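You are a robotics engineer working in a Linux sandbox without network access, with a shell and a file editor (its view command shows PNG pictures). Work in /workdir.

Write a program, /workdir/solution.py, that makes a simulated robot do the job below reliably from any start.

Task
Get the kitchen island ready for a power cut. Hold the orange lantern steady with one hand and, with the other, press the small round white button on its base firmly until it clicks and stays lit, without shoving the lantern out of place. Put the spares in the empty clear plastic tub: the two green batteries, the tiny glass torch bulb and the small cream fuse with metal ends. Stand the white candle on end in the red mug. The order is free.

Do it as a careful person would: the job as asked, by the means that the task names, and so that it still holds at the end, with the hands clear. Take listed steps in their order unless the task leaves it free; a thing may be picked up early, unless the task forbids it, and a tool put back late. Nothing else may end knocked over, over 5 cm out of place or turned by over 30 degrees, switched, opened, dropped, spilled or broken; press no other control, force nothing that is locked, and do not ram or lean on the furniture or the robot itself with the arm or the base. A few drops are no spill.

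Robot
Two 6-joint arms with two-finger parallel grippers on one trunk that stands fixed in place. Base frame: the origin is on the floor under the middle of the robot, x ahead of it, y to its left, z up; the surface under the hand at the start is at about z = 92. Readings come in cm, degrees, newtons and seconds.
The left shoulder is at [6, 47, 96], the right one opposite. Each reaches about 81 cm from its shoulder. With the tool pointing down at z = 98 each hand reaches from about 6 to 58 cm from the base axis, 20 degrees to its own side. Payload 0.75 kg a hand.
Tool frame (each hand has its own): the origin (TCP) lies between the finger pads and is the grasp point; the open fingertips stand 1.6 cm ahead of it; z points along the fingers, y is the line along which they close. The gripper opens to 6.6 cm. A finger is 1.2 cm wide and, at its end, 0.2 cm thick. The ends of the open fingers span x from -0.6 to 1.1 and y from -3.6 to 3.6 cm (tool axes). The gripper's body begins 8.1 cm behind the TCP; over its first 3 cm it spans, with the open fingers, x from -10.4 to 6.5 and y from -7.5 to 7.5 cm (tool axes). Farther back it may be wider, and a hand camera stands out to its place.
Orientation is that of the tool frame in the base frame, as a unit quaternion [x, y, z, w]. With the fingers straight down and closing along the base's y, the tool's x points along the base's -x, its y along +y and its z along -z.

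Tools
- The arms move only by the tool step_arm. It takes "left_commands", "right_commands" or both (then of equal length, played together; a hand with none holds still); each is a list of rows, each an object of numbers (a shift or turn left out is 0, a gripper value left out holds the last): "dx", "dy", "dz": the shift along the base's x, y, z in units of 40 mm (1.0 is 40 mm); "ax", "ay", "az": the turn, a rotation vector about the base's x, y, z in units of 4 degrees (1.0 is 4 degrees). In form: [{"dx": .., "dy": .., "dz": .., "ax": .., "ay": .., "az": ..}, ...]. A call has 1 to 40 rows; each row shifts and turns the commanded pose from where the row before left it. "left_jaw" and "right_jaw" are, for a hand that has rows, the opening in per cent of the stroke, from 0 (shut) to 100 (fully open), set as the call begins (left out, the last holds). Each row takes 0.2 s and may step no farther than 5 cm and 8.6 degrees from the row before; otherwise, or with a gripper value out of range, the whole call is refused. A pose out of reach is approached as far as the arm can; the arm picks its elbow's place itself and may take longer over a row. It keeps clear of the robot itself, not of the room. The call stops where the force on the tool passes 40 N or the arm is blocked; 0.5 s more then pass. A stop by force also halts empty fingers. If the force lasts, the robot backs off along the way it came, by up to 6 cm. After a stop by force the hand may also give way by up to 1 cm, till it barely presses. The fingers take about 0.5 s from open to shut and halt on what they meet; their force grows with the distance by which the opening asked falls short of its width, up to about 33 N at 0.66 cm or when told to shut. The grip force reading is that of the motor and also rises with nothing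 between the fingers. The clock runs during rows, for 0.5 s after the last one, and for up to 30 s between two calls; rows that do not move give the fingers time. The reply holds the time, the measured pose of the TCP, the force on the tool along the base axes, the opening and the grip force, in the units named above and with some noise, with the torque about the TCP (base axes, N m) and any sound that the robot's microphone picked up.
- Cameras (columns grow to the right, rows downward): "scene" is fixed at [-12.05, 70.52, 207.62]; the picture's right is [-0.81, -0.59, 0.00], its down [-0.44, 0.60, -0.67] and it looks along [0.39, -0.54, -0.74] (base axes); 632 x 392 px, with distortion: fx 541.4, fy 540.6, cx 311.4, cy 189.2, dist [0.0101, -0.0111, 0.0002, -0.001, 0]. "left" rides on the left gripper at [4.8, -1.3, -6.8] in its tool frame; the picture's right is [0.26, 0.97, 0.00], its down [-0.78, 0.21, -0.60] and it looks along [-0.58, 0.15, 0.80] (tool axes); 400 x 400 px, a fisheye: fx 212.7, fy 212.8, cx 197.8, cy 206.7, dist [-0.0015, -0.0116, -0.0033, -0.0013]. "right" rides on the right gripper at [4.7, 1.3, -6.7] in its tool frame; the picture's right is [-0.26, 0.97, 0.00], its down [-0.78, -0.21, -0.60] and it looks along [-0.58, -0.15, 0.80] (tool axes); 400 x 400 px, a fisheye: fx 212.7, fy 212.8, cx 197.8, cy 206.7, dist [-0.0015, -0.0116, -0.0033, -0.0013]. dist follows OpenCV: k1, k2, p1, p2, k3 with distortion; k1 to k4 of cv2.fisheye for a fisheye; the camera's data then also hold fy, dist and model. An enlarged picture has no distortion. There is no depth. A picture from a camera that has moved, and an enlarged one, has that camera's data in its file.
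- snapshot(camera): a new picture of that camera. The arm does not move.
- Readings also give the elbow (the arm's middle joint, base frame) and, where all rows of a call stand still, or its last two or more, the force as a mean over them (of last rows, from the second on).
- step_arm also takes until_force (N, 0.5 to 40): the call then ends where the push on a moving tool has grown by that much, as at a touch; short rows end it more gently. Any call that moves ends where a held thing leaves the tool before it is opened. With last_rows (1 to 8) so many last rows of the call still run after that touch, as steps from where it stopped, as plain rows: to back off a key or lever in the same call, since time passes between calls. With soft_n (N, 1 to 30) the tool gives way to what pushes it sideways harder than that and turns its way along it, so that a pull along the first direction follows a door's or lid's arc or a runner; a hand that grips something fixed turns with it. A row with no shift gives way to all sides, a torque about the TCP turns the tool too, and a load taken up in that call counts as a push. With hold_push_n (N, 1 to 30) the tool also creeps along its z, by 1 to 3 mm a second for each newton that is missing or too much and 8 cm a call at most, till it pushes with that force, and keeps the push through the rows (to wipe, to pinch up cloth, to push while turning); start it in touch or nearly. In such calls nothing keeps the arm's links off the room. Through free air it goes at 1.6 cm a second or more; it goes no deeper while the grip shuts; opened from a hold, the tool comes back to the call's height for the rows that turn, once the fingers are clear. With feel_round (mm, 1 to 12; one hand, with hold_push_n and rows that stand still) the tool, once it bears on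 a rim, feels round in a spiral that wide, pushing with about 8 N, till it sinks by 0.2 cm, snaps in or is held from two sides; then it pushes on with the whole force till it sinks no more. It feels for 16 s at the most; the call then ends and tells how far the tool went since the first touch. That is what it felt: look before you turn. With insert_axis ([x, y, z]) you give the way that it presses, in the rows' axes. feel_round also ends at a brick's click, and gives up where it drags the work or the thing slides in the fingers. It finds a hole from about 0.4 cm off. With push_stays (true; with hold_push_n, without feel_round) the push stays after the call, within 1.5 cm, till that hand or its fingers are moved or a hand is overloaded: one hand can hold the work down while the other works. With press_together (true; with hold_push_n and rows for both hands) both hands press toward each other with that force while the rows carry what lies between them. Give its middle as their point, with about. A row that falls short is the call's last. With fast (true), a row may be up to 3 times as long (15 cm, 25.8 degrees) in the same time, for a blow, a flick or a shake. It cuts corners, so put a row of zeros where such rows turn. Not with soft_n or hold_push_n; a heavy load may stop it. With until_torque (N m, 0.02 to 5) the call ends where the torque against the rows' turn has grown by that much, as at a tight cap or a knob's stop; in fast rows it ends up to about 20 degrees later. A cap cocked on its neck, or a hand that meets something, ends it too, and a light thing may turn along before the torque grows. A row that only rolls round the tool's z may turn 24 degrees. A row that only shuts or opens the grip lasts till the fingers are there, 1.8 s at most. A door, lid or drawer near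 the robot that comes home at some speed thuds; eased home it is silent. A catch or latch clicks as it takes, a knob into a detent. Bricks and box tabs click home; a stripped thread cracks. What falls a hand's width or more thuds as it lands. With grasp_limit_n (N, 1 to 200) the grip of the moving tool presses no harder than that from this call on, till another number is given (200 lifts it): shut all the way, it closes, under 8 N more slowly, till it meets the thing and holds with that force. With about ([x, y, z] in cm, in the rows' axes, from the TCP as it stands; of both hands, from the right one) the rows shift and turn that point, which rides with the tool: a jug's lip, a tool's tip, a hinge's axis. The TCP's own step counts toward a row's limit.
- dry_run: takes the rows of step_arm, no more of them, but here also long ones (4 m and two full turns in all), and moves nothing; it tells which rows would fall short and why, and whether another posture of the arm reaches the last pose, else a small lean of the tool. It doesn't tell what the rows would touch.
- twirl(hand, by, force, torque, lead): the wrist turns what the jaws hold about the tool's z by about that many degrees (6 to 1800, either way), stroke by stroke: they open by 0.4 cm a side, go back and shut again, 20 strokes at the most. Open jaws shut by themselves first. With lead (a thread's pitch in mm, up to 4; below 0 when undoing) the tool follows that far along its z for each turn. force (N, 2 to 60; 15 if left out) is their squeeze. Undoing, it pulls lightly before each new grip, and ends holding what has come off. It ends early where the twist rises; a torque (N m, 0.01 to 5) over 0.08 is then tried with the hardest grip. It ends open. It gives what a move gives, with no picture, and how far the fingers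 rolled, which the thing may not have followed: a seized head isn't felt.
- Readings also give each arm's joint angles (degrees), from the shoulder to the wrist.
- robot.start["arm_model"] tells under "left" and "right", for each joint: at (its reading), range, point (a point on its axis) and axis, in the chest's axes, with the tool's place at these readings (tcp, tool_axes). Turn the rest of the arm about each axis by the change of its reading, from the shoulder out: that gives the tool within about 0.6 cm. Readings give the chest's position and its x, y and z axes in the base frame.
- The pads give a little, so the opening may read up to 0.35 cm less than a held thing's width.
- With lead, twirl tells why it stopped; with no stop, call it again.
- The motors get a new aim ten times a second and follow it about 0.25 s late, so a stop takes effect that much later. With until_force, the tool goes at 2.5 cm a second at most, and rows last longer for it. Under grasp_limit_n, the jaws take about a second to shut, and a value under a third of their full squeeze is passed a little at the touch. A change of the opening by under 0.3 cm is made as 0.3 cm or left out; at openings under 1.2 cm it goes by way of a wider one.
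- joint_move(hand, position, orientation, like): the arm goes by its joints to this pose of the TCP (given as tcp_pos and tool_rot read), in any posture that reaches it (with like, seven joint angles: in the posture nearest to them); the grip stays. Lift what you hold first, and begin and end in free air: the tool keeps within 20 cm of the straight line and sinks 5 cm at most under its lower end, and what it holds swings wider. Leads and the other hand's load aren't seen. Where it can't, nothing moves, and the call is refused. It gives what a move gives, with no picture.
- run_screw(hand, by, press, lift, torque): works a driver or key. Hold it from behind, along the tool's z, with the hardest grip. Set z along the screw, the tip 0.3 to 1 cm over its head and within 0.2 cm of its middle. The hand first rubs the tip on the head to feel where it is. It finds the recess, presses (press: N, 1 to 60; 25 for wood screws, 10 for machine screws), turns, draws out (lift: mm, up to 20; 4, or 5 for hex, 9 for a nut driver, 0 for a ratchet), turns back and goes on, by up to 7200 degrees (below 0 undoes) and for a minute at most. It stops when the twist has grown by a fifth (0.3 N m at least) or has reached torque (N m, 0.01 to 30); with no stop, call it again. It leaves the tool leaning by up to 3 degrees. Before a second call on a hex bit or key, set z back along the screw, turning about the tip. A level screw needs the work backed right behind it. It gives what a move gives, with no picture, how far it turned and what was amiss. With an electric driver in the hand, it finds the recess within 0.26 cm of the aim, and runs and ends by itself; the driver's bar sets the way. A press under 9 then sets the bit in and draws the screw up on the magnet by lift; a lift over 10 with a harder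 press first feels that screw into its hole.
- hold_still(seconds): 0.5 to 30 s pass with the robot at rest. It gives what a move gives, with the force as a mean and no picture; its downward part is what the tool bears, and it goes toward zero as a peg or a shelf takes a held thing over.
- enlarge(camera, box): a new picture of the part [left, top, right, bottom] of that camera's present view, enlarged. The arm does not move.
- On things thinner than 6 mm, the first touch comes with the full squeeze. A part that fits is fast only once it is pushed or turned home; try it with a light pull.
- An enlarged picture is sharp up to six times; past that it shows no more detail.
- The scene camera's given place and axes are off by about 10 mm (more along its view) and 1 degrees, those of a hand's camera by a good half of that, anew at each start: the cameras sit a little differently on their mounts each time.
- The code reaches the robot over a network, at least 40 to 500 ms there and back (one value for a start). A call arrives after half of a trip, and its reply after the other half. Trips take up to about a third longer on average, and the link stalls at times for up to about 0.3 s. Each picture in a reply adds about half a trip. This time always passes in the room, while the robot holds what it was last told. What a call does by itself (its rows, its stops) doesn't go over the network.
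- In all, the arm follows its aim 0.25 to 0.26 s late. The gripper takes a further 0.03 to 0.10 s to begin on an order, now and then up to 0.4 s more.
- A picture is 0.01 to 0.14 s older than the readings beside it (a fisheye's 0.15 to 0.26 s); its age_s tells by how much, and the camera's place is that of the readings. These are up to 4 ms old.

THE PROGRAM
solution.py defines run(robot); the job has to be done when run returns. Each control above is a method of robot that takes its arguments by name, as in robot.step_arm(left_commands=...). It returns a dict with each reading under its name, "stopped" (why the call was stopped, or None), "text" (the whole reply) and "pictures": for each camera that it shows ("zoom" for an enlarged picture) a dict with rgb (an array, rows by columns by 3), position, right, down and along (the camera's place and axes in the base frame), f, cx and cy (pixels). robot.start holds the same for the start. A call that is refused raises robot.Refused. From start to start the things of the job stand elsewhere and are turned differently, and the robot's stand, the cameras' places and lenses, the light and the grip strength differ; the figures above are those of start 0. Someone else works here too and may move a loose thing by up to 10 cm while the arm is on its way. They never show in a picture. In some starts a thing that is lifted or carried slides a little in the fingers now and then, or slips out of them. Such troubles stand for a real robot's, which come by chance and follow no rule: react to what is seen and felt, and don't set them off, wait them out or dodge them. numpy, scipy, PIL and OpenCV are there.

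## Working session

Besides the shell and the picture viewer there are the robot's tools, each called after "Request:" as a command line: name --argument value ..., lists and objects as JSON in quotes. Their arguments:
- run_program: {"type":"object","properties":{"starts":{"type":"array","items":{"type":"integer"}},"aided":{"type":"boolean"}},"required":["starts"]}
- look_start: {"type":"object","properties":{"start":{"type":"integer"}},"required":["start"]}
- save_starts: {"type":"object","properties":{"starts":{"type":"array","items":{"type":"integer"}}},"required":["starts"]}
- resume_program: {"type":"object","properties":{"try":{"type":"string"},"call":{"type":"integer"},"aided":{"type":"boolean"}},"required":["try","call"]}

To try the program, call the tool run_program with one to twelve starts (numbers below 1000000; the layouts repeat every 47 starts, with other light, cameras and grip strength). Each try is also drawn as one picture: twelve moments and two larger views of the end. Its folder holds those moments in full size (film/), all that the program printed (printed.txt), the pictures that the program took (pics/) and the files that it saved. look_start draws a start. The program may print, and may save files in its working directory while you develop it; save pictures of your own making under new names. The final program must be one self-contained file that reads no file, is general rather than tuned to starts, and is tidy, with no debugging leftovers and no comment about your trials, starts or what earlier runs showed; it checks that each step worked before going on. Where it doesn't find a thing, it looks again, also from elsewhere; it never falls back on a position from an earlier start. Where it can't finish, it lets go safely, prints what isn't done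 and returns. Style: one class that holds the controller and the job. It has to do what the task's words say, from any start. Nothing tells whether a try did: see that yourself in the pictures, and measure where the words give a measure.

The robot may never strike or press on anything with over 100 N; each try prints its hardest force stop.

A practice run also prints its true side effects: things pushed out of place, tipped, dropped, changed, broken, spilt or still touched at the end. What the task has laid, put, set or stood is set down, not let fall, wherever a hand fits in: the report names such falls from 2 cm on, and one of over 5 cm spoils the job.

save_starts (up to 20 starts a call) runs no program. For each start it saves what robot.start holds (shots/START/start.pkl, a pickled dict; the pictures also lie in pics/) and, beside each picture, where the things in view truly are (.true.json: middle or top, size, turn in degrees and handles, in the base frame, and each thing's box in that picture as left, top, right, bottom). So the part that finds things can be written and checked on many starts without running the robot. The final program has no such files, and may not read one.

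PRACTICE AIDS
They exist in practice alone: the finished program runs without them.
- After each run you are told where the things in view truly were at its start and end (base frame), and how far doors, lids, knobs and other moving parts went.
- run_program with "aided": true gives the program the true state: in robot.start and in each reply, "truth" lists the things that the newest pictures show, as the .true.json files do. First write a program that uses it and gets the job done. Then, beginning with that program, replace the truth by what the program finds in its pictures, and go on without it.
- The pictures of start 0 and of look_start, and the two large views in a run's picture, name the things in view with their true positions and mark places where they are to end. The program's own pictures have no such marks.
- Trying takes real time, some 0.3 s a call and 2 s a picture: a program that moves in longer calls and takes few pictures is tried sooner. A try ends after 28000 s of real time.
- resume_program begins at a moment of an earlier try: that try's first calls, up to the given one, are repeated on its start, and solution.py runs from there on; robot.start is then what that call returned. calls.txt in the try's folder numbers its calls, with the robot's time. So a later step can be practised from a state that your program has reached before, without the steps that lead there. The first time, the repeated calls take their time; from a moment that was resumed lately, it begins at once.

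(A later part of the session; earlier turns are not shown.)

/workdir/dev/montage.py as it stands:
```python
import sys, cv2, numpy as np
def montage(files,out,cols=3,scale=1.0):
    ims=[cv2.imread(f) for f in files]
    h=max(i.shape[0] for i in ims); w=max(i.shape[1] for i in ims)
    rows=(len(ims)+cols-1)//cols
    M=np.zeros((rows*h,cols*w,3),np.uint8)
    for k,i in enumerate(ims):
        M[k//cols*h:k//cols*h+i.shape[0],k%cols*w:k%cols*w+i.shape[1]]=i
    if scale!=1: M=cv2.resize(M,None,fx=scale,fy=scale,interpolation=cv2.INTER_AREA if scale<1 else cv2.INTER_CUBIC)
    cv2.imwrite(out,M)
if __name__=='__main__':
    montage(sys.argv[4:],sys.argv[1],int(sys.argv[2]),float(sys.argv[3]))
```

View /workdir/dev/m.png

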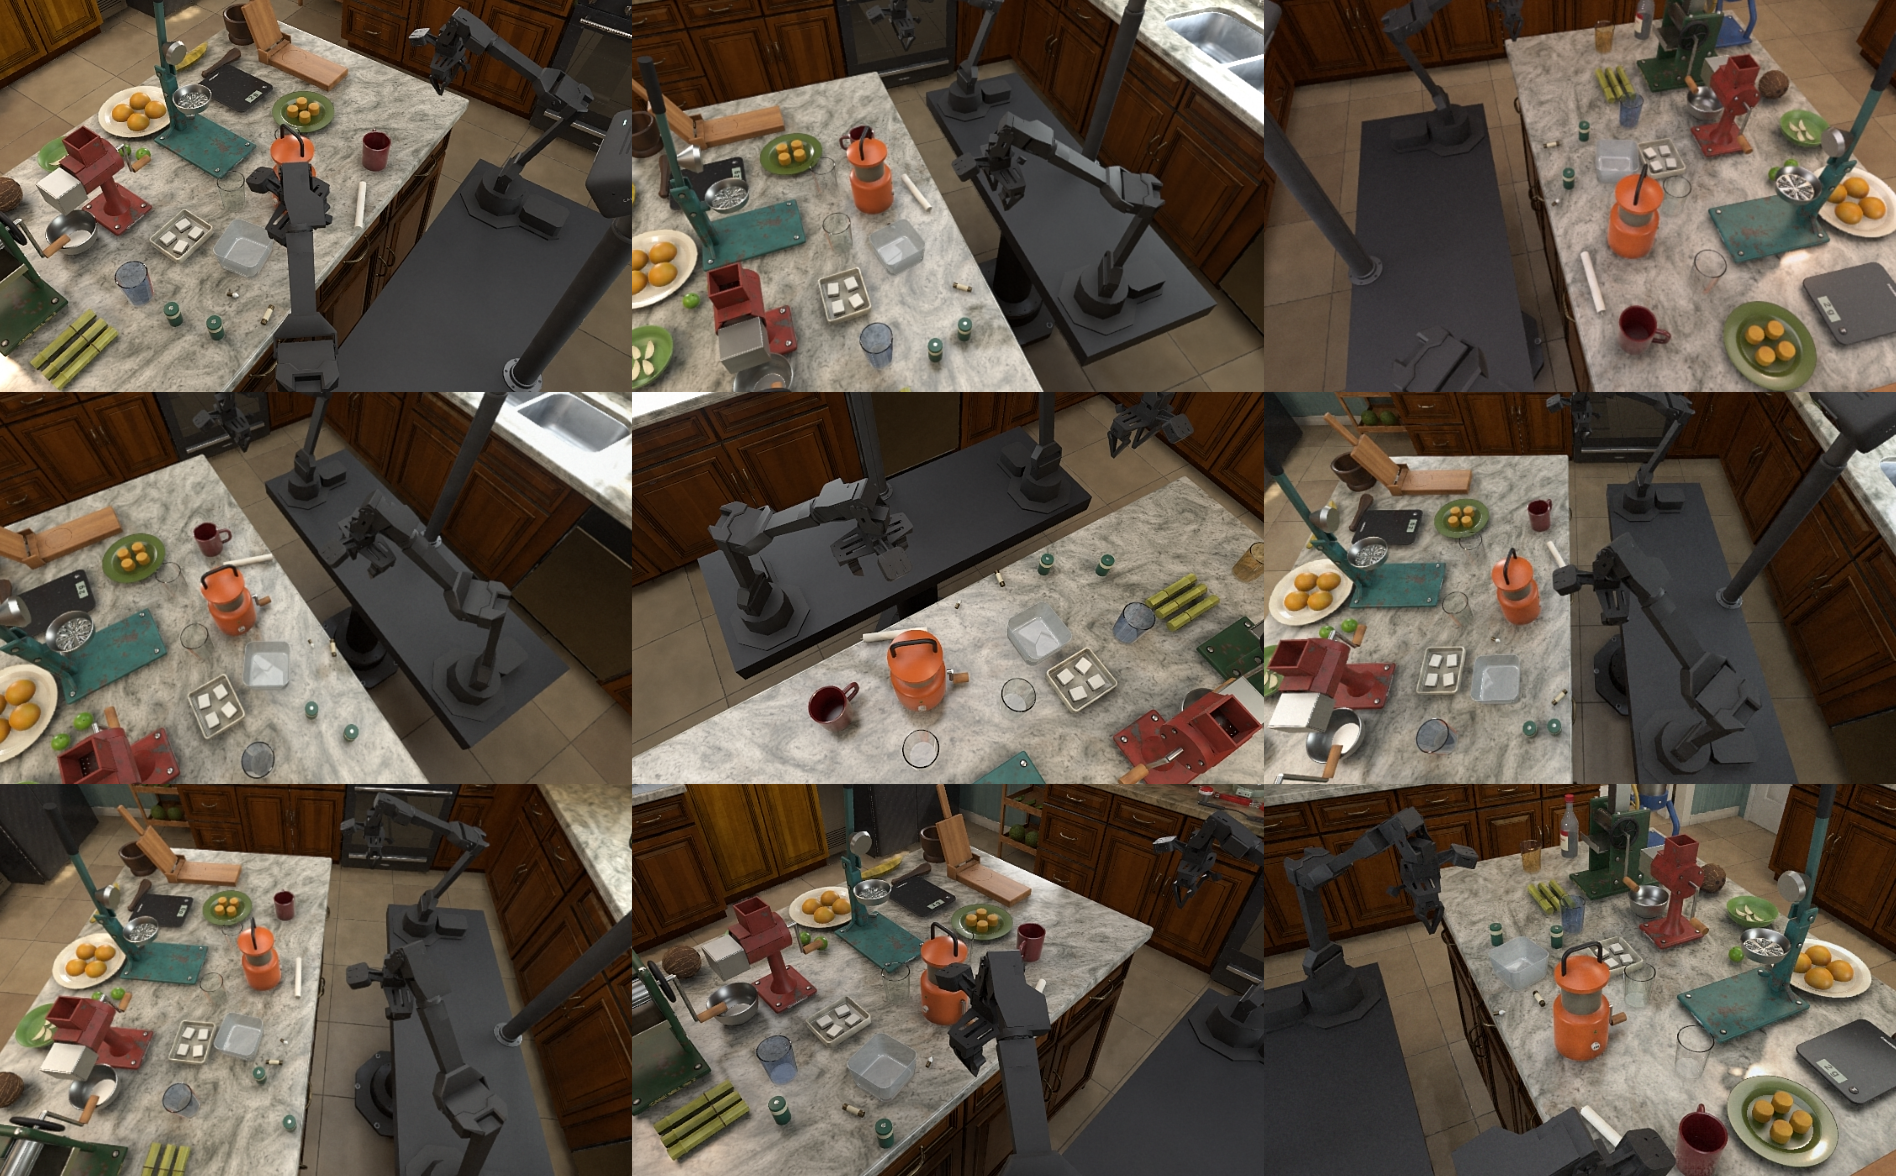

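```bash
cd /workdir; cat > dev/tab.py <<'E'
import json,glob,pickle,numpy as np,collections
allt={}
for s in range(47):
    T=[]
    for c in ('scene','left','right'):
        try: d=json.load(open(f'shots/{s}/pics/000_{c}.true.json'))
        except: continue
        for t in d['things']:
            if not any(u['name']==t['name'] and u['centre']==t['centre'] for u in T): T.append(t)
    if T: allt[s]=T
names=collections.Counter(t['name'] for T in allt.values() for t in T)
print(names)
for n in ['wind-up lantern','lantern switch','lantern crank','food tub','torch battery','torch bulb','cartridge fuse','household candle','red mug','juice glass']:
    print(n)
    for s,T in allt.items():
        print('  ',s,' | '.join(f"{t['centre']} {t.get('yaw',t.get('axis'))} {t.get('size','') if n in('red mug','food tub','wind-up lantern','household candle') else ''} {t.get('tilt','') or ''}" for t in T if t['name']==n))
E
python3 dev/tab.py
```

```text
Counter({'torch battery': 68, 'wind-up lantern': 34, 'food tub': 34, 'cartridge fuse': 34, 'household candle': 34, 'red mug': 34, 'torch bulb': 33, 'lantern switch': 28, 'sugar cane stick': 28, 'juice glass': 23, 'lantern crank': 21, 'island gadget cupboard right drawer': 8, 'fried plantain piece': 6, 'coconut piece': 4})
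wind-up lantern
   0 [50.4, -5.7, 105.4] 166.0 [12.0, 12.0, 26.8] 
   1 [55.0, -3.0, 105.4] -120.0 [12.0, 12.0, 26.8] 
   2 [48.9, -12.1, 105.4] 57.0 [12.0, 12.0, 26.8] 
   3 [55.7, -4.0, 105.4] 176.0 [12.0, 12.0, 26.8] 
   4 [48.1, -21.1, 105.4] 67.0 [12.0, 12.0, 26.8] 
   5 [50.2, 7.1, 105.4] -100.0 [12.0, 12.0, 26.8] 
   6 [64.3, -9.8, 105.4] -77.0 [12.0, 12.0, 26.8] 
   7 [61.2, 9.0, 105.4] 178.0 [12.0, 12.0, 26.8] 
   8 [54.9, -1.0, 105.4] 3.0 [12.0, 12.0, 26.8] 
   9 [57.8, -8.6, 105.4] 4.0 [12.0, 12.0, 26.8] 
   10 [50.5, -12.4, 105.4] -44.0 [12.0, 12.0, 26.8] 
   11 [55.1, -4.6, 105.4] -174.0 [12.0, 12.0, 26.8] 
   12 [48.6, -18.8, 105.4] 138.0 [12.0, 12.0, 26.8] 
   13 [49.5, -10.9, 105.4] -70.0 [12.0, 12.0, 26.8] 
   14 [58.0, -26.7, 105.4] 176.0 [12.0, 12.0, 26.8] 
   15 [52.7, -5.7, 105.4] -114.0 [12.0, 12.0, 26.8] 
   16 [53.0, -19.8, 105.4] 109.0 [12.0, 12.0, 26.8] 
   17 [46.1, -19.3, 105.4] 122.0 [12.0, 12.0, 26.8] 
   18 [55.2, -17.1, 105.4] -110.0 [12.0, 12.0, 26.8] 
   19 [54.1, -10.4, 105.4] 58.0 [12.0, 12.0, 26.8] 
   20 [56.8, 4.1, 105.4] -120.0 [12.0, 12.0, 26.8] 
   21 [53.4, -14.8, 105.4] -4.0 [12.0, 12.0, 26.8] 
   22 [48.4, -12.6, 105.4] 66.0 [12.0, 12.0, 26.8] 
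   23 [49.7, -10.5, 105.4] -1.0 [12.0, 12.0, 26.8] 
   24 [48.2, -18.6, 105.4] 106.0 [12.0, 12.0, 26.8] 
   25 [46.8, -8.3, 105.4] -148.0 [12.0, 12.0, 26.8] 
   26 [52.1, -21.4, 105.4] 98.0 [12.0, 12.0, 26.8] 
   27 [53.0, -18.4, 105.4] 172.0 [12.0, 12.0, 26.8] 
   28 [48.6, -10.5, 105.4] -177.0 [12.0, 12.0, 26.8] 
   29 [62.1, -1.6, 105.4] -35.0 [12.0, 12.0, 26.8] 
   30 [48.8, -20.5, 105.4] 146.0 [12.0, 12.0, 26.8] 
   31 [56.4, -5.0, 105.4] -174.0 [12.0, 12.0, 26.8] 
   32 [47.6, -2.1, 105.4] 24.0 [12.0, 12.0, 26.8] 
   33 [56.3, -4.3, 105.4] -174.0 [12.0, 12.0, 26.8] 
lantern switch
   0 [52.0, 0.5, 96.5] [-0.25, -0.97, 0.0]  
   1 [49.5, 0.2, 96.5] [0.87, -0.5, 0.0]  
   2 
   3 [56.2, 2.3, 96.5] [-0.08, -1.0, 0.0]  
   4 [53.9, -23.6, 96.5] [-0.92, 0.39, 0.0]  
   5 
   6 
   7 [61.4, 15.3, 96.5] [-0.04, -1.0, 0.0]  
   8 [55.2, -7.3, 96.5] [-0.04, 1.0, 0.0]  
   9 [58.2, -14.9, 96.5] [-0.06, 1.0, 0.0]  
   10 [46.1, -17.0, 96.5] [0.69, 0.72, 0.0]  
   11 [54.4, 1.7, 96.5] [0.11, -0.99, 0.0]  
   12 [52.8, -14.1, 96.5] [-0.67, -0.74, 0.0]  
   13 [43.5, -13.0, 96.5] [0.94, 0.34, 0.0]  
   14 [58.5, -20.3, 96.5] [-0.07, -1.0, 0.0]  
   15 [46.9, -3.2, 96.5] [0.92, -0.4, 0.0]  
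   16 
   17 [51.5, -15.9, 96.5] [-0.85, -0.53, 0.0]  
   18 [49.2, -14.9, 96.5] [0.94, -0.35, 0.0]  
   19 [59.5, -13.8, 96.5] [-0.85, 0.53, 0.0]  
   20 
   21 [53.0, -21.1, 96.5] [0.06, 1.0, 0.0]  
   22 [54.2, -15.2, 96.5] [-0.91, 0.41, 0.0]  
   23 [49.6, -16.8, 96.5] [0.02, 1.0, 0.0]  
   24 [54.3, -16.8, 96.5] [-0.96, -0.28, 0.0]  
   25 [43.4, -2.9, 96.5] [0.53, -0.85, 0.0]  
   26 
   27 [53.9, -12.1, 96.5] [-0.14, -0.99, 0.0]  
   28 [48.3, -4.2, 96.5] [0.05, -1.0, 0.0]  
   29 [58.4, -6.8, 96.5] [0.58, 0.82, 0.0]  
   30 [52.3, -15.2, 96.5] [-0.56, -0.83, 0.0]  
   31 [55.7, 1.3, 96.5] [0.1, -0.99, 0.0]  
   32 [50.2, -7.9, 96.5] [-0.41, 0.91, 0.0]  
   33 [55.6, 2.0, 96.5] [0.1, -0.99, 0.0]  
lantern crank
   0 [41.8, -3.5, 95.5] [0.97, -0.25, 0.0]  
   1 
   2 
   3 [46.8, -3.3, 95.5] [1.0, -0.08, 0.0]  
   4 [51.6, -12.9, 95.5] [-0.39, -0.92, 0.0]  
   5 [48.7, -1.7, 95.5] [0.17, 0.99, 0.0]  
   6 
   7 [52.3, 9.3, 95.5] [1.0, -0.04, 0.0]  
   8 
   9 
   10 [56.9, -18.6, 95.5] [-0.72, 0.69, 0.0]  
   11 [46.3, -5.6, 95.5] [0.99, 0.11, 0.0]  
   12 [42.0, -12.9, 95.5] [0.74, -0.67, 0.0]  
   13 [52.5, -19.3, 95.5] [-0.34, 0.94, 0.0]  
   14 [49.1, -26.0, 95.5] [1.0, -0.07, 0.0]  
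   15 [49.1, -13.9, 95.5] [0.4, 0.92, 0.0]  
   16 
   17 [41.4, -11.8, 95.5] [0.53, -0.85, 0.0]  
   18 [52.1, -25.4, 95.5] [0.35, 0.94, 0.0]  
   19 [58.8, -2.8, 95.5] [-0.53, -0.85, 0.0]  
   20 
   21 
   22 
   23 
   24 [45.7, -10.0, 95.5] [0.28, -0.96, 0.0]  
   25 [39.3, -13.1, 95.5] [0.85, 0.53, 0.0]  
   26 
   27 
   28 [39.7, -10.9, 95.5] [1.0, 0.05, 0.0]  
   29 
   30 [41.4, -15.6, 95.5] [0.83, -0.56, 0.0]  
   31 [47.6, -5.9, 95.5] [0.99, 0.1, 0.0]  
   32 [55.7, 1.5, 95.5] [-0.91, -0.41, 0.0]  
   33 [47.5, -5.2, 95.5] [0.99, 0.1, 0.0]  
food tub
   0 [48.6, 16.7, 95.5] -78.0 [12.0, 12.0, 7.0] 
   1 [54.3, 19.5, 95.5] 102.0 [12.0, 12.0, 7.0] 
   2 [51.9, 11.5, 95.5] -15.0 [12.0, 12.0, 7.0] 
   3 [54.9, 15.6, 95.5] -31.0 [12.0, 12.0, 7.0] 
   4 [52.3, 9.0, 95.5] 0.0 [12.0, 12.0, 7.0] 
   5 [54.6, 30.9, 95.5] 1.0 [12.0, 12.0, 7.0] 
   6 [66.2, 15.0, 95.5] -98.0 [12.0, 12.0, 7.0] 
   7 [55.0, 33.9, 95.5] -169.0 [12.0, 12.0, 7.0] 
   8 [50.8, 26.7, 95.5] 107.0 [12.0, 12.0, 7.0] 
   9 [62.9, 18.5, 95.5] -1.0 [12.0, 12.0, 7.0] 
   10 [54.1, 6.0, 95.5] -24.0 [12.0, 12.0, 7.0] 
   11 [57.6, 27.0, 95.5] -3.0 [12.0, 12.0, 7.0] 
   12 [51.3, -1.9, 95.5] -9.0 [12.0, 12.0, 7.0] 
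   13 [51.7, 20.5, 95.5] -87.0 [12.0, 12.0, 7.0] 
   14 [46.5, -9.9, 95.5] -105.0 [12.0, 12.0, 7.0] 
   15 [64.8, 16.3, 95.5] -100.0 [12.0, 12.0, 7.0] 
   16 [57.6, 6.1, 95.5] 88.0 [12.0, 12.0, 7.0] 
   17 [52.7, 1.4, 95.5] 90.0 [12.0, 12.0, 7.0] 
   18 [56.5, 10.2, 95.5] -80.0 [12.0, 12.0, 7.0] 
   19 [53.7, 7.3, 95.5] 81.0 [12.0, 12.0, 7.0] 
   20 [59.0, 24.0, 95.5] -6.0 [12.0, 12.0, 7.0] 
   21 [56.4, 8.6, 95.5] -88.0 [12.0, 12.0, 7.0] 
   22 [48.1, 8.5, 95.5] 165.0 [12.0, 12.0, 7.0] 
   23 [52.7, 4.2, 95.5] 166.0 [12.0, 12.0, 7.0] 
   24 [49.8, 0.3, 95.5] 119.0 [12.0, 12.0, 7.0] 
   25 [52.3, 14.1, 95.5] -97.0 [12.0, 12.0, 7.0] 
   26 [55.4, -1.2, 95.5] -19.0 [12.0, 12.0, 7.0] 
   27 [53.2, 3.9, 95.5] 101.0 [12.0, 12.0, 7.0] 
   28 [49.7, 20.5, 95.5] -177.0 [12.0, 12.0, 7.0] 
   29 [65.0, 19.8, 95.5] -89.0 [12.0, 12.0, 7.0] 
   30 [51.3, 9.1, 95.5] -15.0 [12.0, 12.0, 7.0] 
   31 [53.7, 9.9, 95.5] 11.0 [12.0, 12.0, 7.0] 
   32 [55.9, 15.7, 95.5] 32.0 [12.0, 12.0, 7.0] 
   33 [55.2, 20.4, 95.5] 179.0 [12.0, 12.0, 7.0] 
torch battery
   0 [40.3, 36.5, 95.0] -170.0   | [50.4, 39.7, 95.0] 106.0  
   1 [46.6, 47.3, 95.0] -43.0   | [54.9, 49.6, 95.0] 149.0  
   2 [37.4, 9.3, 95.0] 55.0   | [46.3, 26.6, 95.0] 151.0  
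   3 [45.4, 40.9, 95.0] -134.0   | [50.8, 31.3, 95.0] 123.0  
   4 [36.6, 23.7, 95.0] -20.0   | [44.9, 37.2, 95.0] -37.0  
   5 [39.3, 42.9, 95.0] 106.0   | [45.3, 43.3, 95.0] 118.0  
   6 [48.2, 37.2, 95.0] -35.0   | [58.4, 25.6, 95.0] 72.0  
   7 [42.7, 43.4, 95.0] -31.0   | [62.0, 55.8, 95.0] 142.0  
   8 [49.9, 42.7, 95.0] -66.0   | [64.7, 34.6, 95.0] -62.0  
   9 [56.4, 30.4, 95.0] 172.0   | [52.5, 42.9, 95.0] -72.0  
   10 [37.8, 12.8, 95.0] -16.0   | [58.7, 25.6, 95.0] 49.0  
   11 [39.6, 40.2, 95.0] 127.0   | [48.9, 49.4, 95.0] -168.0  
   12 [43.4, 16.7, 95.0] 179.0   | [52.6, 15.9, 95.0] 98.0  
   13 [37.6, 32.5, 95.0] -79.0   | [42.8, 38.4, 95.0] -156.0  
   14 [49.9, 19.1, 95.0] 27.0   | [46.4, 26.1, 95.0] -146.0  
   15 [67.7, 26.6, 95.0] 74.0   | [59.2, 41.0, 95.0] -150.0  
   16 [39.4, 24.9, 95.0] 71.0   | [48.1, 11.6, 95.0] 90.0  
   17 [43.9, 20.1, 95.0] 172.0   | [36.5, 14.6, 95.0] -147.0  
   18 [43.8, 28.9, 95.0] 62.0   | [48.6, 21.5, 95.0] -150.0  
   19 [48.1, 27.5, 95.0] -143.0   | [57.8, 18.6, 95.0] 18.0  
   20 [53.2, 35.9, 95.0] -124.0   | [56.3, 44.5, 95.0] 59.0  
   21 [37.4, 13.6, 95.0] -105.0   | [58.2, 27.0, 95.0] 84.0  
   22 [39.5, 25.5, 95.0] -57.0   | [53.1, 23.7, 95.0] 25.0  
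   23 [39.6, 26.6, 95.0] -117.0   | [52.4, 27.4, 95.0] 9.0  
   24 [33.8, 1.3, 95.0] 75.0   | [45.3, 24.6, 95.0] 26.0  
   25 [38.5, 13.6, 95.0] -134.0   | [45.1, 34.2, 95.0] 65.0  
   26 [40.1, 7.0, 95.0] 87.0   | [48.8, 31.9, 95.0] 83.0  
   27 [43.8, 28.9, 95.0] -108.0   | [58.4, 31.1, 95.0] 34.0  
   28 [36.9, 39.1, 95.0] -169.0   | [54.0, 31.2, 95.0] -139.0  
   29 [60.5, 31.7, 95.0] -155.0   | [54.2, 30.9, 95.0] -57.0  
   30 [44.0, 34.4, 95.0] 81.0   | [47.3, 25.1, 95.0] 71.0  
   31 [40.4, 18.9, 95.0] 153.0   | [59.6, 22.9, 95.0] 133.0  
   32 [36.3, 18.9, 95.0] 4.0   | [52.5, 44.1, 95.0] -65.0  
   33 [56.7, 30.1, 95.0] -179.0   | [42.3, 38.8, 95.0] -2.0  
torch bulb
   0 [44.0, 27.0, 92.6] -65.0  
   1 
   2 [32.5, 3.8, 92.6] 120.0  
   3 [40.9, 15.1, 92.6] 180.0  
   4 [33.9, -2.1, 92.6] -145.0  
   5 [57.2, 17.9, 92.6] -115.0  
   6 [53.5, 13.8, 92.6] -117.0  
   7 [50.9, 23.9, 92.6] 26.0  
   8 [41.1, 14.8, 92.6] 75.0  
   9 [52.1, 25.0, 92.6] 25.0  
   10 [40.1, 0.0, 92.6] -32.0  
   11 [47.4, 8.7, 92.6] -69.0  
   12 [36.4, -10.3, 92.6] -85.0  
   13 [34.9, 4.7, 92.6] 41.0  
   14 [38.8, 0.4, 92.6] 2.0  
   15 [53.9, 8.5, 92.6] -176.0  
   16 [46.9, -8.8, 92.6] -136.0  
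   17 [32.3, -2.2, 92.6] -68.0  
   18 [37.6, -7.4, 92.6] 53.0  
   19 [43.3, -11.4, 92.6] 27.0  
   20 [41.6, 7.2, 92.6] -114.0  
   21 [38.6, -4.0, 92.6] 132.0  
   22 [33.0, 0.8, 92.6] 20.0  
   23 [36.3, -1.6, 92.6] 175.0  
   24 [38.6, 6.3, 92.6] 142.0  
   25 [50.6, 3.0, 92.6] -1.0  
   26 [41.4, -4.5, 92.6] -72.0  
   27 [40.3, 4.1, 92.6] -173.0  
   28 [47.1, 11.2, 92.6] -51.0  
   29 [46.4, 17.7, 92.6] -55.0  
   30 [33.3, 18.4, 92.6] 113.0  
   31 [43.9, 3.3, 92.6] -73.0  
   32 [36.8, 4.2, 92.6] -47.0  
   33 [38.5, 14.5, 92.6] -45.0  
cartridge fuse
   0 [33.8, 26.2, 92.7] 15.0  
   1 [42.0, 35.3, 92.7] 51.0  
   2 [35.8, 25.5, 92.7] 93.0  
   3 [36.3, 19.5, 92.7] -25.0  
   4 [32.9, 11.6, 92.7] -102.0  
   5 [38.2, 34.9, 92.7] -45.0  
   6 [55.4, 20.6, 92.7] 92.0  
   7 [52.7, 44.2, 92.7] -69.0  
   8 [51.5, 15.4, 92.7] 1.0  
   9 [42.5, 34.1, 92.7] 49.0  
   10 [36.1, 6.2, 92.7] 3.0  
   11 [46.5, 27.9, 92.7] 27.0  
   12 [36.8, 1.6, 92.7] -67.0  
   13 [33.2, 24.8, 92.7] 88.0  
   14 [44.9, 10.8, 92.7] -89.0  
   15 [49.2, 31.3, 92.7] 22.0  
   16 [46.1, 2.2, 92.7] -55.0  
   17 [39.5, 4.1, 92.7] -174.0  
   18 [37.1, 20.6, 92.7] -131.0  
   19 [44.7, 10.3, 92.7] -177.0  
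   20 [42.4, 27.7, 92.7] -94.0  
   21 [43.7, 4.9, 92.7] 58.0  
   22 [36.1, 16.9, 92.7] -143.0  
   23 [55.8, 20.7, 92.7] -83.0  
   24 [32.5, -9.3, 92.7] 89.0  
   25 [32.8, 26.3, 92.7] 177.0  
   26 [50.2, 9.6, 92.7] -103.0  
   27 [37.9, 11.7, 92.7] 164.0  
   28 [31.4, 24.4, 92.7] -152.0  
   29 [47.4, 10.0, 92.7] 64.0  
   30 [40.8, 8.7, 92.7] -12.0  
   31 [37.7, 32.1, 92.7] -153.0  
   32 [37.0, 12.7, 92.7] 135.0  
   33 [45.0, 20.4, 92.7] -26.0  
household candle
   0 [34.2, -14.4, 93.0] -152.0 [2.1, 16.0, 2.1] 
   1 [42.4, -0.4, 93.0] -170.0 [2.1, 16.0, 2.1] 
   2 [36.0, -22.0, 93.0] 180.0 [2.1, 16.0, 2.1] 
   3 [43.5, -20.3, 93.0] 71.0 [2.1, 16.0, 2.1] 
   4 [33.6, -20.3, 93.0] 157.0 [2.1, 16.0, 2.1] 
   5 [38.7, -11.3, 93.0] -155.0 [2.1, 16.0, 2.1] 
   6 [52.1, -10.1, 93.0] -174.0 [2.1, 16.0, 2.1] 
   7 [46.1, -9.7, 93.0] 22.0 [2.1, 16.0, 2.1] 
   8 [49.5, -25.9, 93.0] 16.0 [2.1, 16.0, 2.1] 
   9 [46.7, -6.8, 93.0] -177.0 [2.1, 16.0, 2.1] 
   10 [39.0, -17.7, 93.0] -4.0 [2.1, 16.0, 2.1] 
   11 [40.2, -9.3, 93.0] -12.0 [2.1, 16.0, 2.1] 
   12 [37.0, -35.3, 93.0] 130.0 [2.1, 16.0, 2.1] 
   13 [33.9, -15.1, 93.0] -14.0 [2.1, 16.0, 2.1] 
   14 [35.1, -44.7, 93.0] 150.0 [2.1, 16.0, 2.1] 
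   15 [51.7, -23.7, 93.0] -178.0 [2.1, 16.0, 2.1] 
   16 [37.9, -23.4, 93.0] 176.0 [2.1, 16.0, 2.1] 
   17 [39.0, -39.7, 93.0] -178.0 [2.1, 16.0, 2.1] 
   18 [50.9, -32.8, 93.1] -75.0 [2.1, 16.0, 2.1] 164
   19 [37.9, -33.0, 93.0] 176.0 [2.1, 16.0, 2.1] 
   20 [43.4, -15.8, 93.0] 162.0 [2.1, 16.0, 2.1] 
   21 [41.6, -34.8, 93.0] 158.0 [2.1, 16.0, 2.1] 
   22 [37.5, -16.9, 93.0] 0.0 [2.1, 16.0, 2.1] 
   23 [50.0, -27.5, 93.0] 91.0 [2.1, 16.0, 2.1] 
   24 [37.0, -22.2, 93.0] -175.0 [2.1, 16.0, 2.1] 
   25 [33.4, -16.8, 93.0] -169.0 [2.1, 16.0, 2.1] 
   26 [38.8, -35.3, 93.0] 165.0 [2.1, 16.0, 2.1] 
   27 [39.9, -34.9, 93.0] -37.0 [2.1, 16.0, 2.1] 
   28 [34.2, -6.7, 93.0] 164.0 [2.1, 16.0, 2.1] 
   29 [52.2, -24.9, 93.0] 20.0 [2.1, 16.0, 2.1] 
   30 [37.3, -16.3, 93.0] 174.0 [2.1, 16.0, 2.1] 
   31 [41.2, -13.9, 93.0] -60.0 [2.1, 16.0, 2.1] 
   32 [36.9, -17.2, 93.0] -3.0 [2.1, 16.0, 2.1] 
   33 [36.6, -3.4, 93.0] 179.0 [2.1, 16.0, 2.1] 
red mug
   0 [41.3, -32.7, 96.5] -53.0 [11.7, 7.8, 9.0] 
   1 [54.1, -24.4, 96.5] -20.0 [11.7, 7.8, 9.0] 
   2 [43.0, -38.3, 96.5] -28.0 [11.7, 7.8, 9.0] 
   3 [49.7, -31.7, 96.5] 167.0 [11.7, 7.8, 9.0] 
   4 [43.8, -39.0, 96.5] 107.0 [11.7, 7.8, 9.0] 
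   5 [44.6, -29.8, 96.5] -123.0 [11.7, 7.8, 9.0] 
   6 [61.6, -42.6, 96.5] -76.0 [11.7, 7.8, 9.0] 
   7 [59.5, -22.9, 96.5] 102.0 [11.7, 7.8, 9.0] 
   8 [61.8, -34.1, 96.5] 53.0 [11.7, 7.8, 9.0] 
   9 [44.4, -31.7, 96.5] -165.0 [11.7, 7.8, 9.0] 
   10 [50.7, -40.6, 96.5] -53.0 [11.7, 7.8, 9.0] 
   11 [54.4, -29.3, 96.5] 108.0 [11.7, 7.8, 9.0] 
   12 [37.9, -50.5, 96.5] 77.0 [11.7, 7.8, 9.0] 
   13 [41.0, -34.0, 96.5] -57.0 [11.7, 7.8, 9.0] 
   14 [51.9, -56.5, 96.5] -94.0 [11.7, 7.8, 9.0] 
   15 [64.2, -35.3, 96.5] -133.0 [11.7, 7.8, 9.0] 
   16 [54.0, -37.4, 96.5] -177.0 [11.7, 7.8, 9.0] 
   17 [51.2, -38.2, 96.5] 111.0 [11.7, 7.8, 9.0] 
   18 [52.8, -46.4, 96.5] 40.0 [11.7, 7.8, 9.0] 
   19 [54.9, -26.8, 96.5] -103.0 [11.7, 7.8, 9.0] 
   20 [58.6, -19.6, 96.5] -45.0 [11.7, 7.8, 9.0] 
   21 [54.1, -33.1, 96.5] 156.0 [11.7, 7.8, 9.0] 
   22 [49.2, -38.5, 96.5] 63.0 [11.7, 7.8, 9.0] 
   23 [46.4, -37.8, 96.5] 41.0 [11.7, 7.8, 9.0] 
   24 [43.9, -49.1, 96.5] 180.0 [11.7, 7.8, 9.0] 
   25 [43.8, -41.4, 96.5] -23.0 [11.7, 7.8, 9.0] 
   26 [50.2, -36.5, 96.5] -153.0 [11.7, 7.8, 9.0] 
   27 [56.4, -33.7, 96.5] 106.0 [11.7, 7.8, 9.0] 
   28 [44.9, -33.2, 96.5] 9.0 [11.7, 7.8, 9.0] 
   29 [58.8, -43.6, 96.5] -72.0 [11.7, 7.8, 9.0] 
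   30 [52.5, -44.3, 96.5] 102.0 [11.7, 7.8, 9.0] 
   31 [48.9, -33.5, 96.5] 54.0 [11.7, 7.8, 9.0] 
   32 [49.3, -34.3, 96.5] -69.0 [11.7, 7.8, 9.0] 
   33 [54.6, -19.8, 96.5] -87.0 [11.7, 7.8, 9.0] 
juice glass
   0 [63.0, 5.0, 96.8] 90.0  
   1 [67.0, 45.0, 96.8] 90.0  
   2 [62.0, 30.0, 96.8] 90.0  
   3 
   4 [62.0, -28.0, 96.8] 90.0   | [63.0, -5.0, 96.8] 90.0   | [62.0, 30.0, 96.8] 90.0  
   5 
   6 
   7 
   8 
   9 
   10 [67.0, -33.0, 96.8] 90.0  
   11 
   12 [63.0, -15.0, 96.8] 90.0   | [65.0, 60.0, 96.8] 90.0   | [62.0, -38.0, 96.8] 90.0  
   13 
   14 [65.0, 60.0, 96.8] 90.0   | [63.0, -15.0, 96.8] 90.0  
   15 
   16 
   17 [63.0, -15.0, 96.8] 90.0   | [65.0, 60.0, 96.8] 90.0   | [62.0, -38.0, 96.8] 90.0  
   18 [67.0, -33.0, 96.8] 90.0  
   19 
   20 
   21 
   22 [62.0, 30.0, 96.8] 90.0  
   23 [67.0, 35.0, 96.8] 90.0  
   24 [63.0, -15.0, 96.8] 90.0   | [65.0, 60.0, 96.8] 90.0  
   25 [62.0, 30.0, 96.8] 90.0   | [62.0, -28.0, 96.8] 90.0  
   26 
   27 
   28 
   29 
   30 [62.0, -28.0, 96.8] 90.0  
   31 
   32 
   33 
```

```bash
cd /workdir; cat > solution.py <<'E'
import numpy as np, cv2, time, os, pickle
def run(robot):
    print(os.getcwd(), os.listdir('.'), os.cpu_count())
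    print([a for a in dir(robot) if not a.startswith('_')])
    tr=robot.start['truth']
    print(type(tr), str(tr)[:3000])
    things = tr if isinstance(tr,list) else tr['things']
    for t in things:
        if 'box' in t and t['name'] in ('wind-up lantern','torch battery','food tub','torch bulb','cartridge fuse','household candle','red mug'):
            l,tp,r,b=t['box']; cx,cy=(l+r)/2,(tp+b)/2; h=max(r-l,b-tp,40)/2+8
            try:
                rep=robot.enlarge(camera='scene',box=[int(cx-h),int(cy-h),int(cx+h),int(cy+h)])
                p=rep['pictures']['zoom']
                print(t['name'],[int(cx-h),int(cy-h),int(cx+h),int(cy+h)],{a:(b.shape if a=='rgb' else b) for a,b in p.items()})
            except robot.Refused as e:
                print('refused',e)
    print(rep.keys(), rep['text'])
    rep=robot.enlarge(camera='left',box=[100,100,300,300])
    p=rep['pictures']['zoom']
    print({a:(b.shape if a=='rgb' else b) for a,b in p.items()})
    rep=robot.enlarge(camera='left',box=[0,100,400,400])
    p=rep['pictures']['zoom']
    print({a:(b.shape if a=='rgb' else b) for a,b in p.items()})
    rep=robot.step_arm(left_commands=[{'dz':0.0}]*3,left_jaw=0)
    print(rep.keys(), rep['text'], rep['pictures'].keys())
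    rep=robot.snapshot(camera='left')
    print(rep.keys(), rep['text'])
    rep=robot.dry_run(left_commands=[{'dx':10.0},{'dx':5}])
    print(rep)
E
```

```text
(no output)
```

Request:
run_program --starts '[4]' --aided true

```text
start 4: the program crashed; ended at 0 s after 0 calls; force stops 0; side effects: none; picture: runs/004_start4/film.png
truly, at the start (base frame, cm): wind-up lantern middle [48.1, -21.1, 105.4], turned 67.0 degrees; lantern switch middle [53.9, -23.6, 96.5], slid to -0.0 (shut 0.0, open 0.4); torch battery middle [36.6, 23.7, 95.0], turned -20.0 degrees; food tub middle [52.3, 9.0, 95.5], turned 0.0 degrees; torch battery middle [44.9, 37.2, 95.0], turned -37.0 degrees; torch bulb middle [33.9, -2.1, 92.6], turned -145.0 degrees; cartridge fuse middle [32.9, 11.6, 92.7], turned -102.0 degrees; household candle middle [33.6, -20.3, 93.0], turned 157.0 degrees; red mug middle [43.8, -39.0, 96.5], turned 107.0 degrees; lantern crank middle [51.6, -12.9, 95.5], turned to 0.0 degrees (shut 0.0, open 360.0); sugar cane stick middle [59.2, 48.0, 93.4], turned -176.0 degrees; juice glass middle [62.0, -28.0, 96.8], turned 90.0 degrees; sugar cane stick middle [62.8, 48.0, 93.4], turned -4.0 degrees; juice glass middle [63.0, -5.0, 96.8], turned 90.0 degrees; juice glass middle [62.0, 30.0, 96.8], turned 90.0 degrees
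truly, at the end (base frame, cm): wind-up lantern middle [48.1, -21.1, 105.4], turned 67.0 degrees; lantern switch middle [53.9, -23.6, 96.5], slid to -0.0 (shut 0.0, open 0.4); torch battery middle [36.6, 23.7, 95.0], turned -20.0 degrees; food tub middle [52.3, 9.0, 95.5], turned 0.0 degrees; torch battery middle [44.9, 37.2, 95.0], turned -37.0 degrees; torch bulb middle [33.9, -2.1, 92.6], turned -145.0 degrees; cartridge fuse middle [32.9, 11.6, 92.7], turned -102.0 degrees; household candle middle [33.6, -20.3, 93.0], turned 157.0 degrees; red mug middle [43.8, -39.0, 96.5], turned 107.0 degrees; lantern crank middle [51.6, -12.9, 95.5], turned to 0.0 degrees (shut 0.0, open 360.0); sugar cane stick middle [59.2, 48.0, 93.4], turned -176.0 degrees; juice glass middle [62.0, -28.0, 96.8], turned 90.0 degrees; sugar cane stick middle [62.8, 48.0, 93.4], turned -4.0 degrees; juice glass middle [63.0, -5.0, 96.8], turned 90.0 degrees; juice glass middle [62.0, 30.0, 96.8], turned 90.0 degrees
truly, parts that move: lantern switch slides from 0 (shut) to 4 (open) mm: -0 at the start, -0 to -0 on the way, -0 at the end; lantern crank turns from 0 (shut) to 360 (open) degrees: 0 at the start, 0 to 0 on the way, 0 at the end
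 [[48.1, -21.1, 118.2]]}, {'name': 'lantern switch', 'centre': [53.9, -23.6, 96.5], 'handles': [[54.3, -23.7, 96.5]], 'moves': 'slides', 'axis': [-0.92, 0.39, 0.0], 'now': -0.0, 'shut_open': [0.0, 0.4]}, {'name': 'torch battery', 'centre': [36.6, 23.7, 95.0], 'size': [3.4, 3.4, 6.1], 'yaw': -20.0, 'tilt': 0, 'foot_top_z': [92.0, 98.1]}, {'name': 'food tub', 'centre': [52.3, 9.0, 95.5], 'size': [12.0, 12.0, 7.0], 'yaw': 0.0, 'tilt': 0, 'foot_top_z': [92.0, 99.0]}, {'name': 'torch battery', 'centre': [44.9, 37.2, 95.0], 'size': [3.4, 3.4, 6.1], 'yaw': -37.0, 'tilt': 0, 'foot_top_z': [92.0, 98.1]}, {'name': 'torch bulb', 'centre': [33.9, -2.1, 92.6], 'size': [1.2, 2.8, 1.2], 'yaw': -145.0, 'tilt': 0, 'foot_top_z': [92.0, 93.2]}, {'name': 'cartridge fuse', 'centre': [32.9, 11.6, 92.7], 'size': [1.4, 5.0, 1.4], 'yaw': -102.0, 'tilt': 0, 'foot_top_z': [92.0, 93.4]}, {'name': 'household candle', 'centre': [33.6, -20.3, 93.0], 'size': [2.1, 16.0, 2.1], 'yaw': 157.0, 'tilt': 0, 'foot_top_z': [92.0, 94.1]}, {'name': 'red mug', 'centre': [43.8, -39.0, 96.5], 'size': [11.7, 7.8, 9.0], 'yaw': 107.0, 'tilt': 0, 'foot_top_z': [92.0, 101.0], 'handles': [[42.3, -34.1, 97.1]]}, {'name': 'lantern crank', 'centre': [51.6, -12.9, 95.5], 'handles': [[51.8, -12.4, 94.6]], 'moves': 'turns', 'axis': [-0.39, -0.92, 0.0], 'pivot': [50.5, -15.5, 99.8], 'now': 0.0, 'shut_open': [0.0, 360.0]}, {'name': 'sugar cane stick', 'centre': [59.2, 48.0, 93.4], 'size': [3.0, 3.0, 16.0], 'yaw': -176.0, 'tilt': 91, 'foot_top_z': [91.6, 95.2]}, {'name': 'juice glass', 'centre': [62.0, -28.0, 96.8], 'size': [7.4, 7.2, 9.5], 'yaw': 90.0, 'tilt': 0, 'foot_top_z': [92.0, 101.5]}, {'name': 'sugar cane stick', 'centre': [62.8, 48.0, 93.4], 'size': [3.0, 3.0, 16.0], 'yaw': -4.0, 'tilt': 91, 'foot_top_z': [91.6, 95.2]},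 {'name': 'juice glass', 'centre': [63.0, -5.0, 96.8], 'size': [7.4, 7.2, 9.5], 'yaw': 90.0, 'tilt': 0, 'foot_top_z': [92.0, 101.5]}, {'name': 'juice glass', 'centre': [62.0, 30.0, 96.8], 'size': [7.4, 7.2, 9.5], 'yaw': 90.0, 'tilt': 0, 'foot_top_z': [92.0, 101.5]}]
Traceback (most recent call last):
  File "solution.py", line 17, in run
    print(rep.keys(), rep['text'])
          ^^^
UnboundLocalError: cannot access local variable 'rep' where it is not associated with a value
```

```bash
cd /workdir; cat runs/004_start4/printed.txt | head -c 800; ls -R runs/004_start4 | head -30; cat > solution.py <<'E'
import numpy as np, cv2, time, os, pickle
def proj(p,X):
    d=np.asarray(X,float)-p['position']
    x,y,z=d@p['right'],d@p['down'],d@p['along']
    return p['cx']+p['f']*x/z,p['cy']+p['f']*y/z
def run(robot):
    things=robot.start['truth']
    sc=robot.start['pictures']['scene']
    for t in things:
        if t['name'] in ('wind-up lantern','torch battery','food tub','torch bulb','cartridge fuse','household candle','red mug'):
            cx,cy=proj(sc,t['centre']); h=max(max(t['size'])*2.2,22)+8
            try:
                rep=robot.enlarge(camera='scene',box=[int(cx-h),int(cy-h),int(cx+h),int(cy+h)])
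                p=rep['pictures']['zoom']
                print(t['name'],[int(cx-h),int(cy-h),int(cx+h),int(cy+h)],{a:(b.shape if a=='rgb' else b) for a,b in p.items()})
            except robot.Refused as e:
                print('refused',e)
    print(rep.keys(), rep['text'])
    rep=robot.enlarge(camera='left',box=[100,100,300,300])
    p=rep['pictures']['zoom']
    print({a:(b.shape if a=='rgb' else b) for a,b in p.items()})
    rep=robot.enlarge(camera='left',box=[0,100,400,400])
    p=rep['pictures']['zoom']
    print({a:(b.shape if a=='rgb' else b) for a,b in p.items()})
    rep=robot.step_arm(left_commands=[{'dz':0.0}]*3,left_jaw=0)
    print(rep.keys(), rep['text'], rep['pictures'].keys())
    rep=robot.snapshot(camera='left')
    print(rep.keys(), rep['text'])
    rep=robot.dry_run(left_commands=[{'dx':10.0},{'dx':5}])
    print(rep)
E
```

```text
/workdir/runs/004_start4 ['.link', 'solution.py', 'printed.txt', 'pics'] 2
['Refused', 'start']
<class 'list'> [{'name': 'wind-up lantern', 'centre': [48.1, -21.1, 105.4], 'size': [12.0, 12.0, 26.8], 'yaw': 67.0, 'tilt': 0, 'foot_top_z': [92.0, 118.8], 'handles': [[48.1, -21.1, 118.2]]}, {'name': 'lantern switch', 'centre': [53.9, -23.6, 96.5], 'handles': [[54.3, -23.7, 96.5]], 'moves': 'slides', 'axis': [-0.92, 0.39, 0.0], 'now': -0.0, 'shut_open': [0.0, 0.4]}, {'name': 'torch battery', 'centre': [36.6, 23.7, 95.0], 'size': [3.4, 3.4, 6.1], 'yaw': -20.0, 'tilt': 0, 'foot_top_z': [92.0, 98.1]}, {'name': 'food tub', 'centre': [52.3, 9.0, 95.5], 'size': [12.0, 12.0, 7.0], 'yaw': 0.0, 'tilt': 0, 'foot_top_z': [92.0, 99.0]}, {'name': 'torch battery', 'centre': [44.9, 37.2, 95.0], 'size': [3.4,runs/004_start4:
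film
film.png
pics
printed.txt
solution.py

runs/004_start4/film:
00_0s.png
01_0s.png
02_0s.png
03_0s.png
04_0s.png
05_0s.png
06_0s.png
07_0s.png
08_0s.png
09_0s.png
10_0s.png
11_0s.png

runs/004_start4/pics:
000_left.json
000_left.png
000_right.json
000_right.png
000_scene.json
000_scene.png
```

Request:
run_program --starts '[4]' --aided true

```text
start 4: the program ran to its end; ended at 6 s after 13 calls; force stops 0; side effects: none; picture: runs/005_start4/film.png
truly, at the start (base frame, cm): wind-up lantern middle [48.1, -21.1, 105.4], turned 67.0 degrees; lantern switch middle [53.9, -23.6, 96.5], slid to -0.0 (shut 0.0, open 0.4); torch battery middle [36.6, 23.7, 95.0], turned -20.0 degrees; food tub middle [52.3, 9.0, 95.5], turned 0.0 degrees; torch battery middle [44.9, 37.2, 95.0], turned -37.0 degrees; torch bulb middle [33.9, -2.1, 92.6], turned -145.0 degrees; cartridge fuse middle [32.9, 11.6, 92.7], turned -102.0 degrees; household candle middle [33.6, -20.3, 93.0], turned 157.0 degrees; red mug middle [43.8, -39.0, 96.5], turned 107.0 degrees; lantern crank middle [51.6, -12.9, 95.5], turned to 0.0 degrees (shut 0.0, open 360.0); sugar cane stick middle [59.2, 48.0, 93.4], turned -176.0 degrees; juice glass middle [62.0, -28.0, 96.8], turned 90.0 degrees; sugar cane stick middle [62.8, 48.0, 93.4], turned -4.0 degrees; juice glass middle [63.0, -5.0, 96.8], turned 90.0 degrees; juice glass middle [62.0, 30.0, 96.8], turned 90.0 degrees
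truly, at the end (base frame, cm): wind-up lantern middle [48.1, -21.1, 105.4], turned 67.0 degrees; lantern switch middle [53.9, -23.6, 96.5], slid to -0.0 (shut 0.0, open 0.4); torch battery middle [36.6, 23.7, 95.0], turned -20.0 degrees; food tub middle [52.3, 9.0, 95.5], turned 0.0 degrees; torch battery middle [44.9, 37.2, 95.0], turned -37.0 degrees; torch bulb middle [33.9, -2.1, 92.6], turned -145.0 degrees; cartridge fuse middle [32.9, 11.6, 92.7], turned -102.0 degrees; household candle middle [33.6, -20.3, 93.0], turned 157.0 degrees; red mug middle [43.8, -39.0, 96.5], turned 107.0 degrees; lantern crank middle [51.6, -12.9, 95.5], turned to 0.0 degrees (shut 0.0, open 360.0); sugar cane stick middle [59.2, 48.0, 93.4], turned -176.0 degrees; juice glass middle [62.0, -28.0, 96.8], turned 90.0 degrees; sugar cane stick middle [62.8, 48.0, 93.4], turned -4.0 degrees; juice glass middle [63.0, -5.0, 96.8], turned 90.0 degrees; juice glass middle [62.0, 30.0, 96.8], turned 90.0 degrees
truly, parts that move: lantern switch slides from 0 (shut) to 4 (open) mm: -0 at the start, -0 to -0 on the way, -0 at the end; lantern crank turns from 0 (shut) to 360 (open) degrees: 0 at the start, 0 to 0 on the way, 0 at the end
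 23.2 cm and 0.0 degrees; no clear posture reaches the last pose from here)', 'left hand would fall short': 'row 1, 2 (row 1: joint 5 at its end (1 is at the shoulder); short by 23.2 cm and 0.0 degrees; no clear posture reaches the last pose from here)', 'truth': [{'name': 'wind-up lantern', 'centre': [48.1, -21.1, 105.4], 'size': [12.0, 12.0, 26.8], 'yaw': 67.0, 'tilt': 0, 'foot_top_z': [92.0, 118.8], 'handles': [[48.1, -21.1, 118.2]]}, {'name': 'lantern switch', 'centre': [53.9, -23.6, 96.5], 'handles': [[54.3, -23.7, 96.5]], 'moves': 'slides', 'axis': [-0.92, 0.39, 0.0], 'now': -0.0, 'shut_open': [0.0, 0.4]}, {'name': 'torch battery', 'centre': [36.6, 23.7, 95.0], 'size': [3.4, 3.4, 6.1], 'yaw': -20.0, 'tilt': 0, 'foot_top_z': [92.0, 98.1]}, {'name': 'food tub', 'centre': [52.3, 9.0, 95.5], 'size': [12.0, 12.0, 7.0], 'yaw': 0.0, 'tilt': 0, 'foot_top_z': [92.0, 99.0]}, {'name': 'torch battery', 'centre': [44.9, 37.2, 95.0], 'size': [3.4, 3.4, 6.1], 'yaw': -37.0, 'tilt': 0, 'foot_top_z': [92.0, 98.1]}, {'name': 'torch bulb', 'centre': [33.9, -2.1, 92.6], 'size': [1.2, 2.8, 1.2], 'yaw': -145.0, 'tilt': 0, 'foot_top_z': [92.0, 93.2]}, {'name': 'cartridge fuse', 'centre': [32.9, 11.6, 92.7], 'size': [1.4, 5.0, 1.4], 'yaw': -102.0, 'tilt': 0, 'foot_top_z': [92.0, 93.4]}, {'name': 'household candle', 'centre': [33.6, -20.3, 93.0], 'size': [2.1, 16.0, 2.1], 'yaw': 157.0, 'tilt': 0, 'foot_top_z': [92.0, 94.1]}, {'name': 'red mug', 'centre': [43.8, -39.0, 96.5], 'size': [11.7, 7.8, 9.0], 'yaw': 107.0, 'tilt': 0, 'foot_top_z': [92.0, 101.0], 'handles': [[42.3, -34.1, 97.1]]}, {'name': 'lantern crank', 'centre': [51.6, -12.9, 95.5], 'handles': [[51.8, -12.4, 94.6]], 'moves': 'turns', 'axis': [-0.39, -0.92, 0.0], 'pivot': [50.5, -15.5, 99.8], 'now': 0.0, 'shut_open': [0.0, 360.0]},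 {'name': 'sugar cane stick', 'centre': [59.2, 48.0, 93.4], 'size': [3.0, 3.0, 16.0], 'yaw': -176.0, 'tilt': 91, 'foot_top_z': [91.6, 95.2]}, {'name': 'juice glass', 'centre': [62.0, -28.0, 96.8], 'size': [7.4, 7.2, 9.5], 'yaw': 90.0, 'tilt': 0, 'foot_top_z': [92.0, 101.5]}, {'name': 'sugar cane stick', 'centre': [62.8, 48.0, 93.4], 'size': [3.0, 3.0, 16.0], 'yaw': -4.0, 'tilt': 91, 'foot_top_z': [91.6, 95.2]}, {'name': 'juice glass', 'centre': [63.0, -5.0, 96.8], 'size': [7.4, 7.2, 9.5], 'yaw': 90.0, 'tilt': 0, 'foot_top_z': [92.0, 101.5]}, {'name': 'juice glass', 'centre': [62.0, 30.0, 96.8], 'size': [7.4, 7.2, 9.5], 'yaw': 90.0, 'tilt': 0, 'foot_top_z': [92.0, 101.5]}], 'pictures': {}}
```

```bash
cd /workdir; python3 dev/montage.py dev/m.png 3 1 runs/005_start4/pics/00{1,2,3,5,6,7,8}_zoom.png runs/005_start4/pics/000_left.png runs/005_start4/pics/013_left.png
```

```text
(no output)
```

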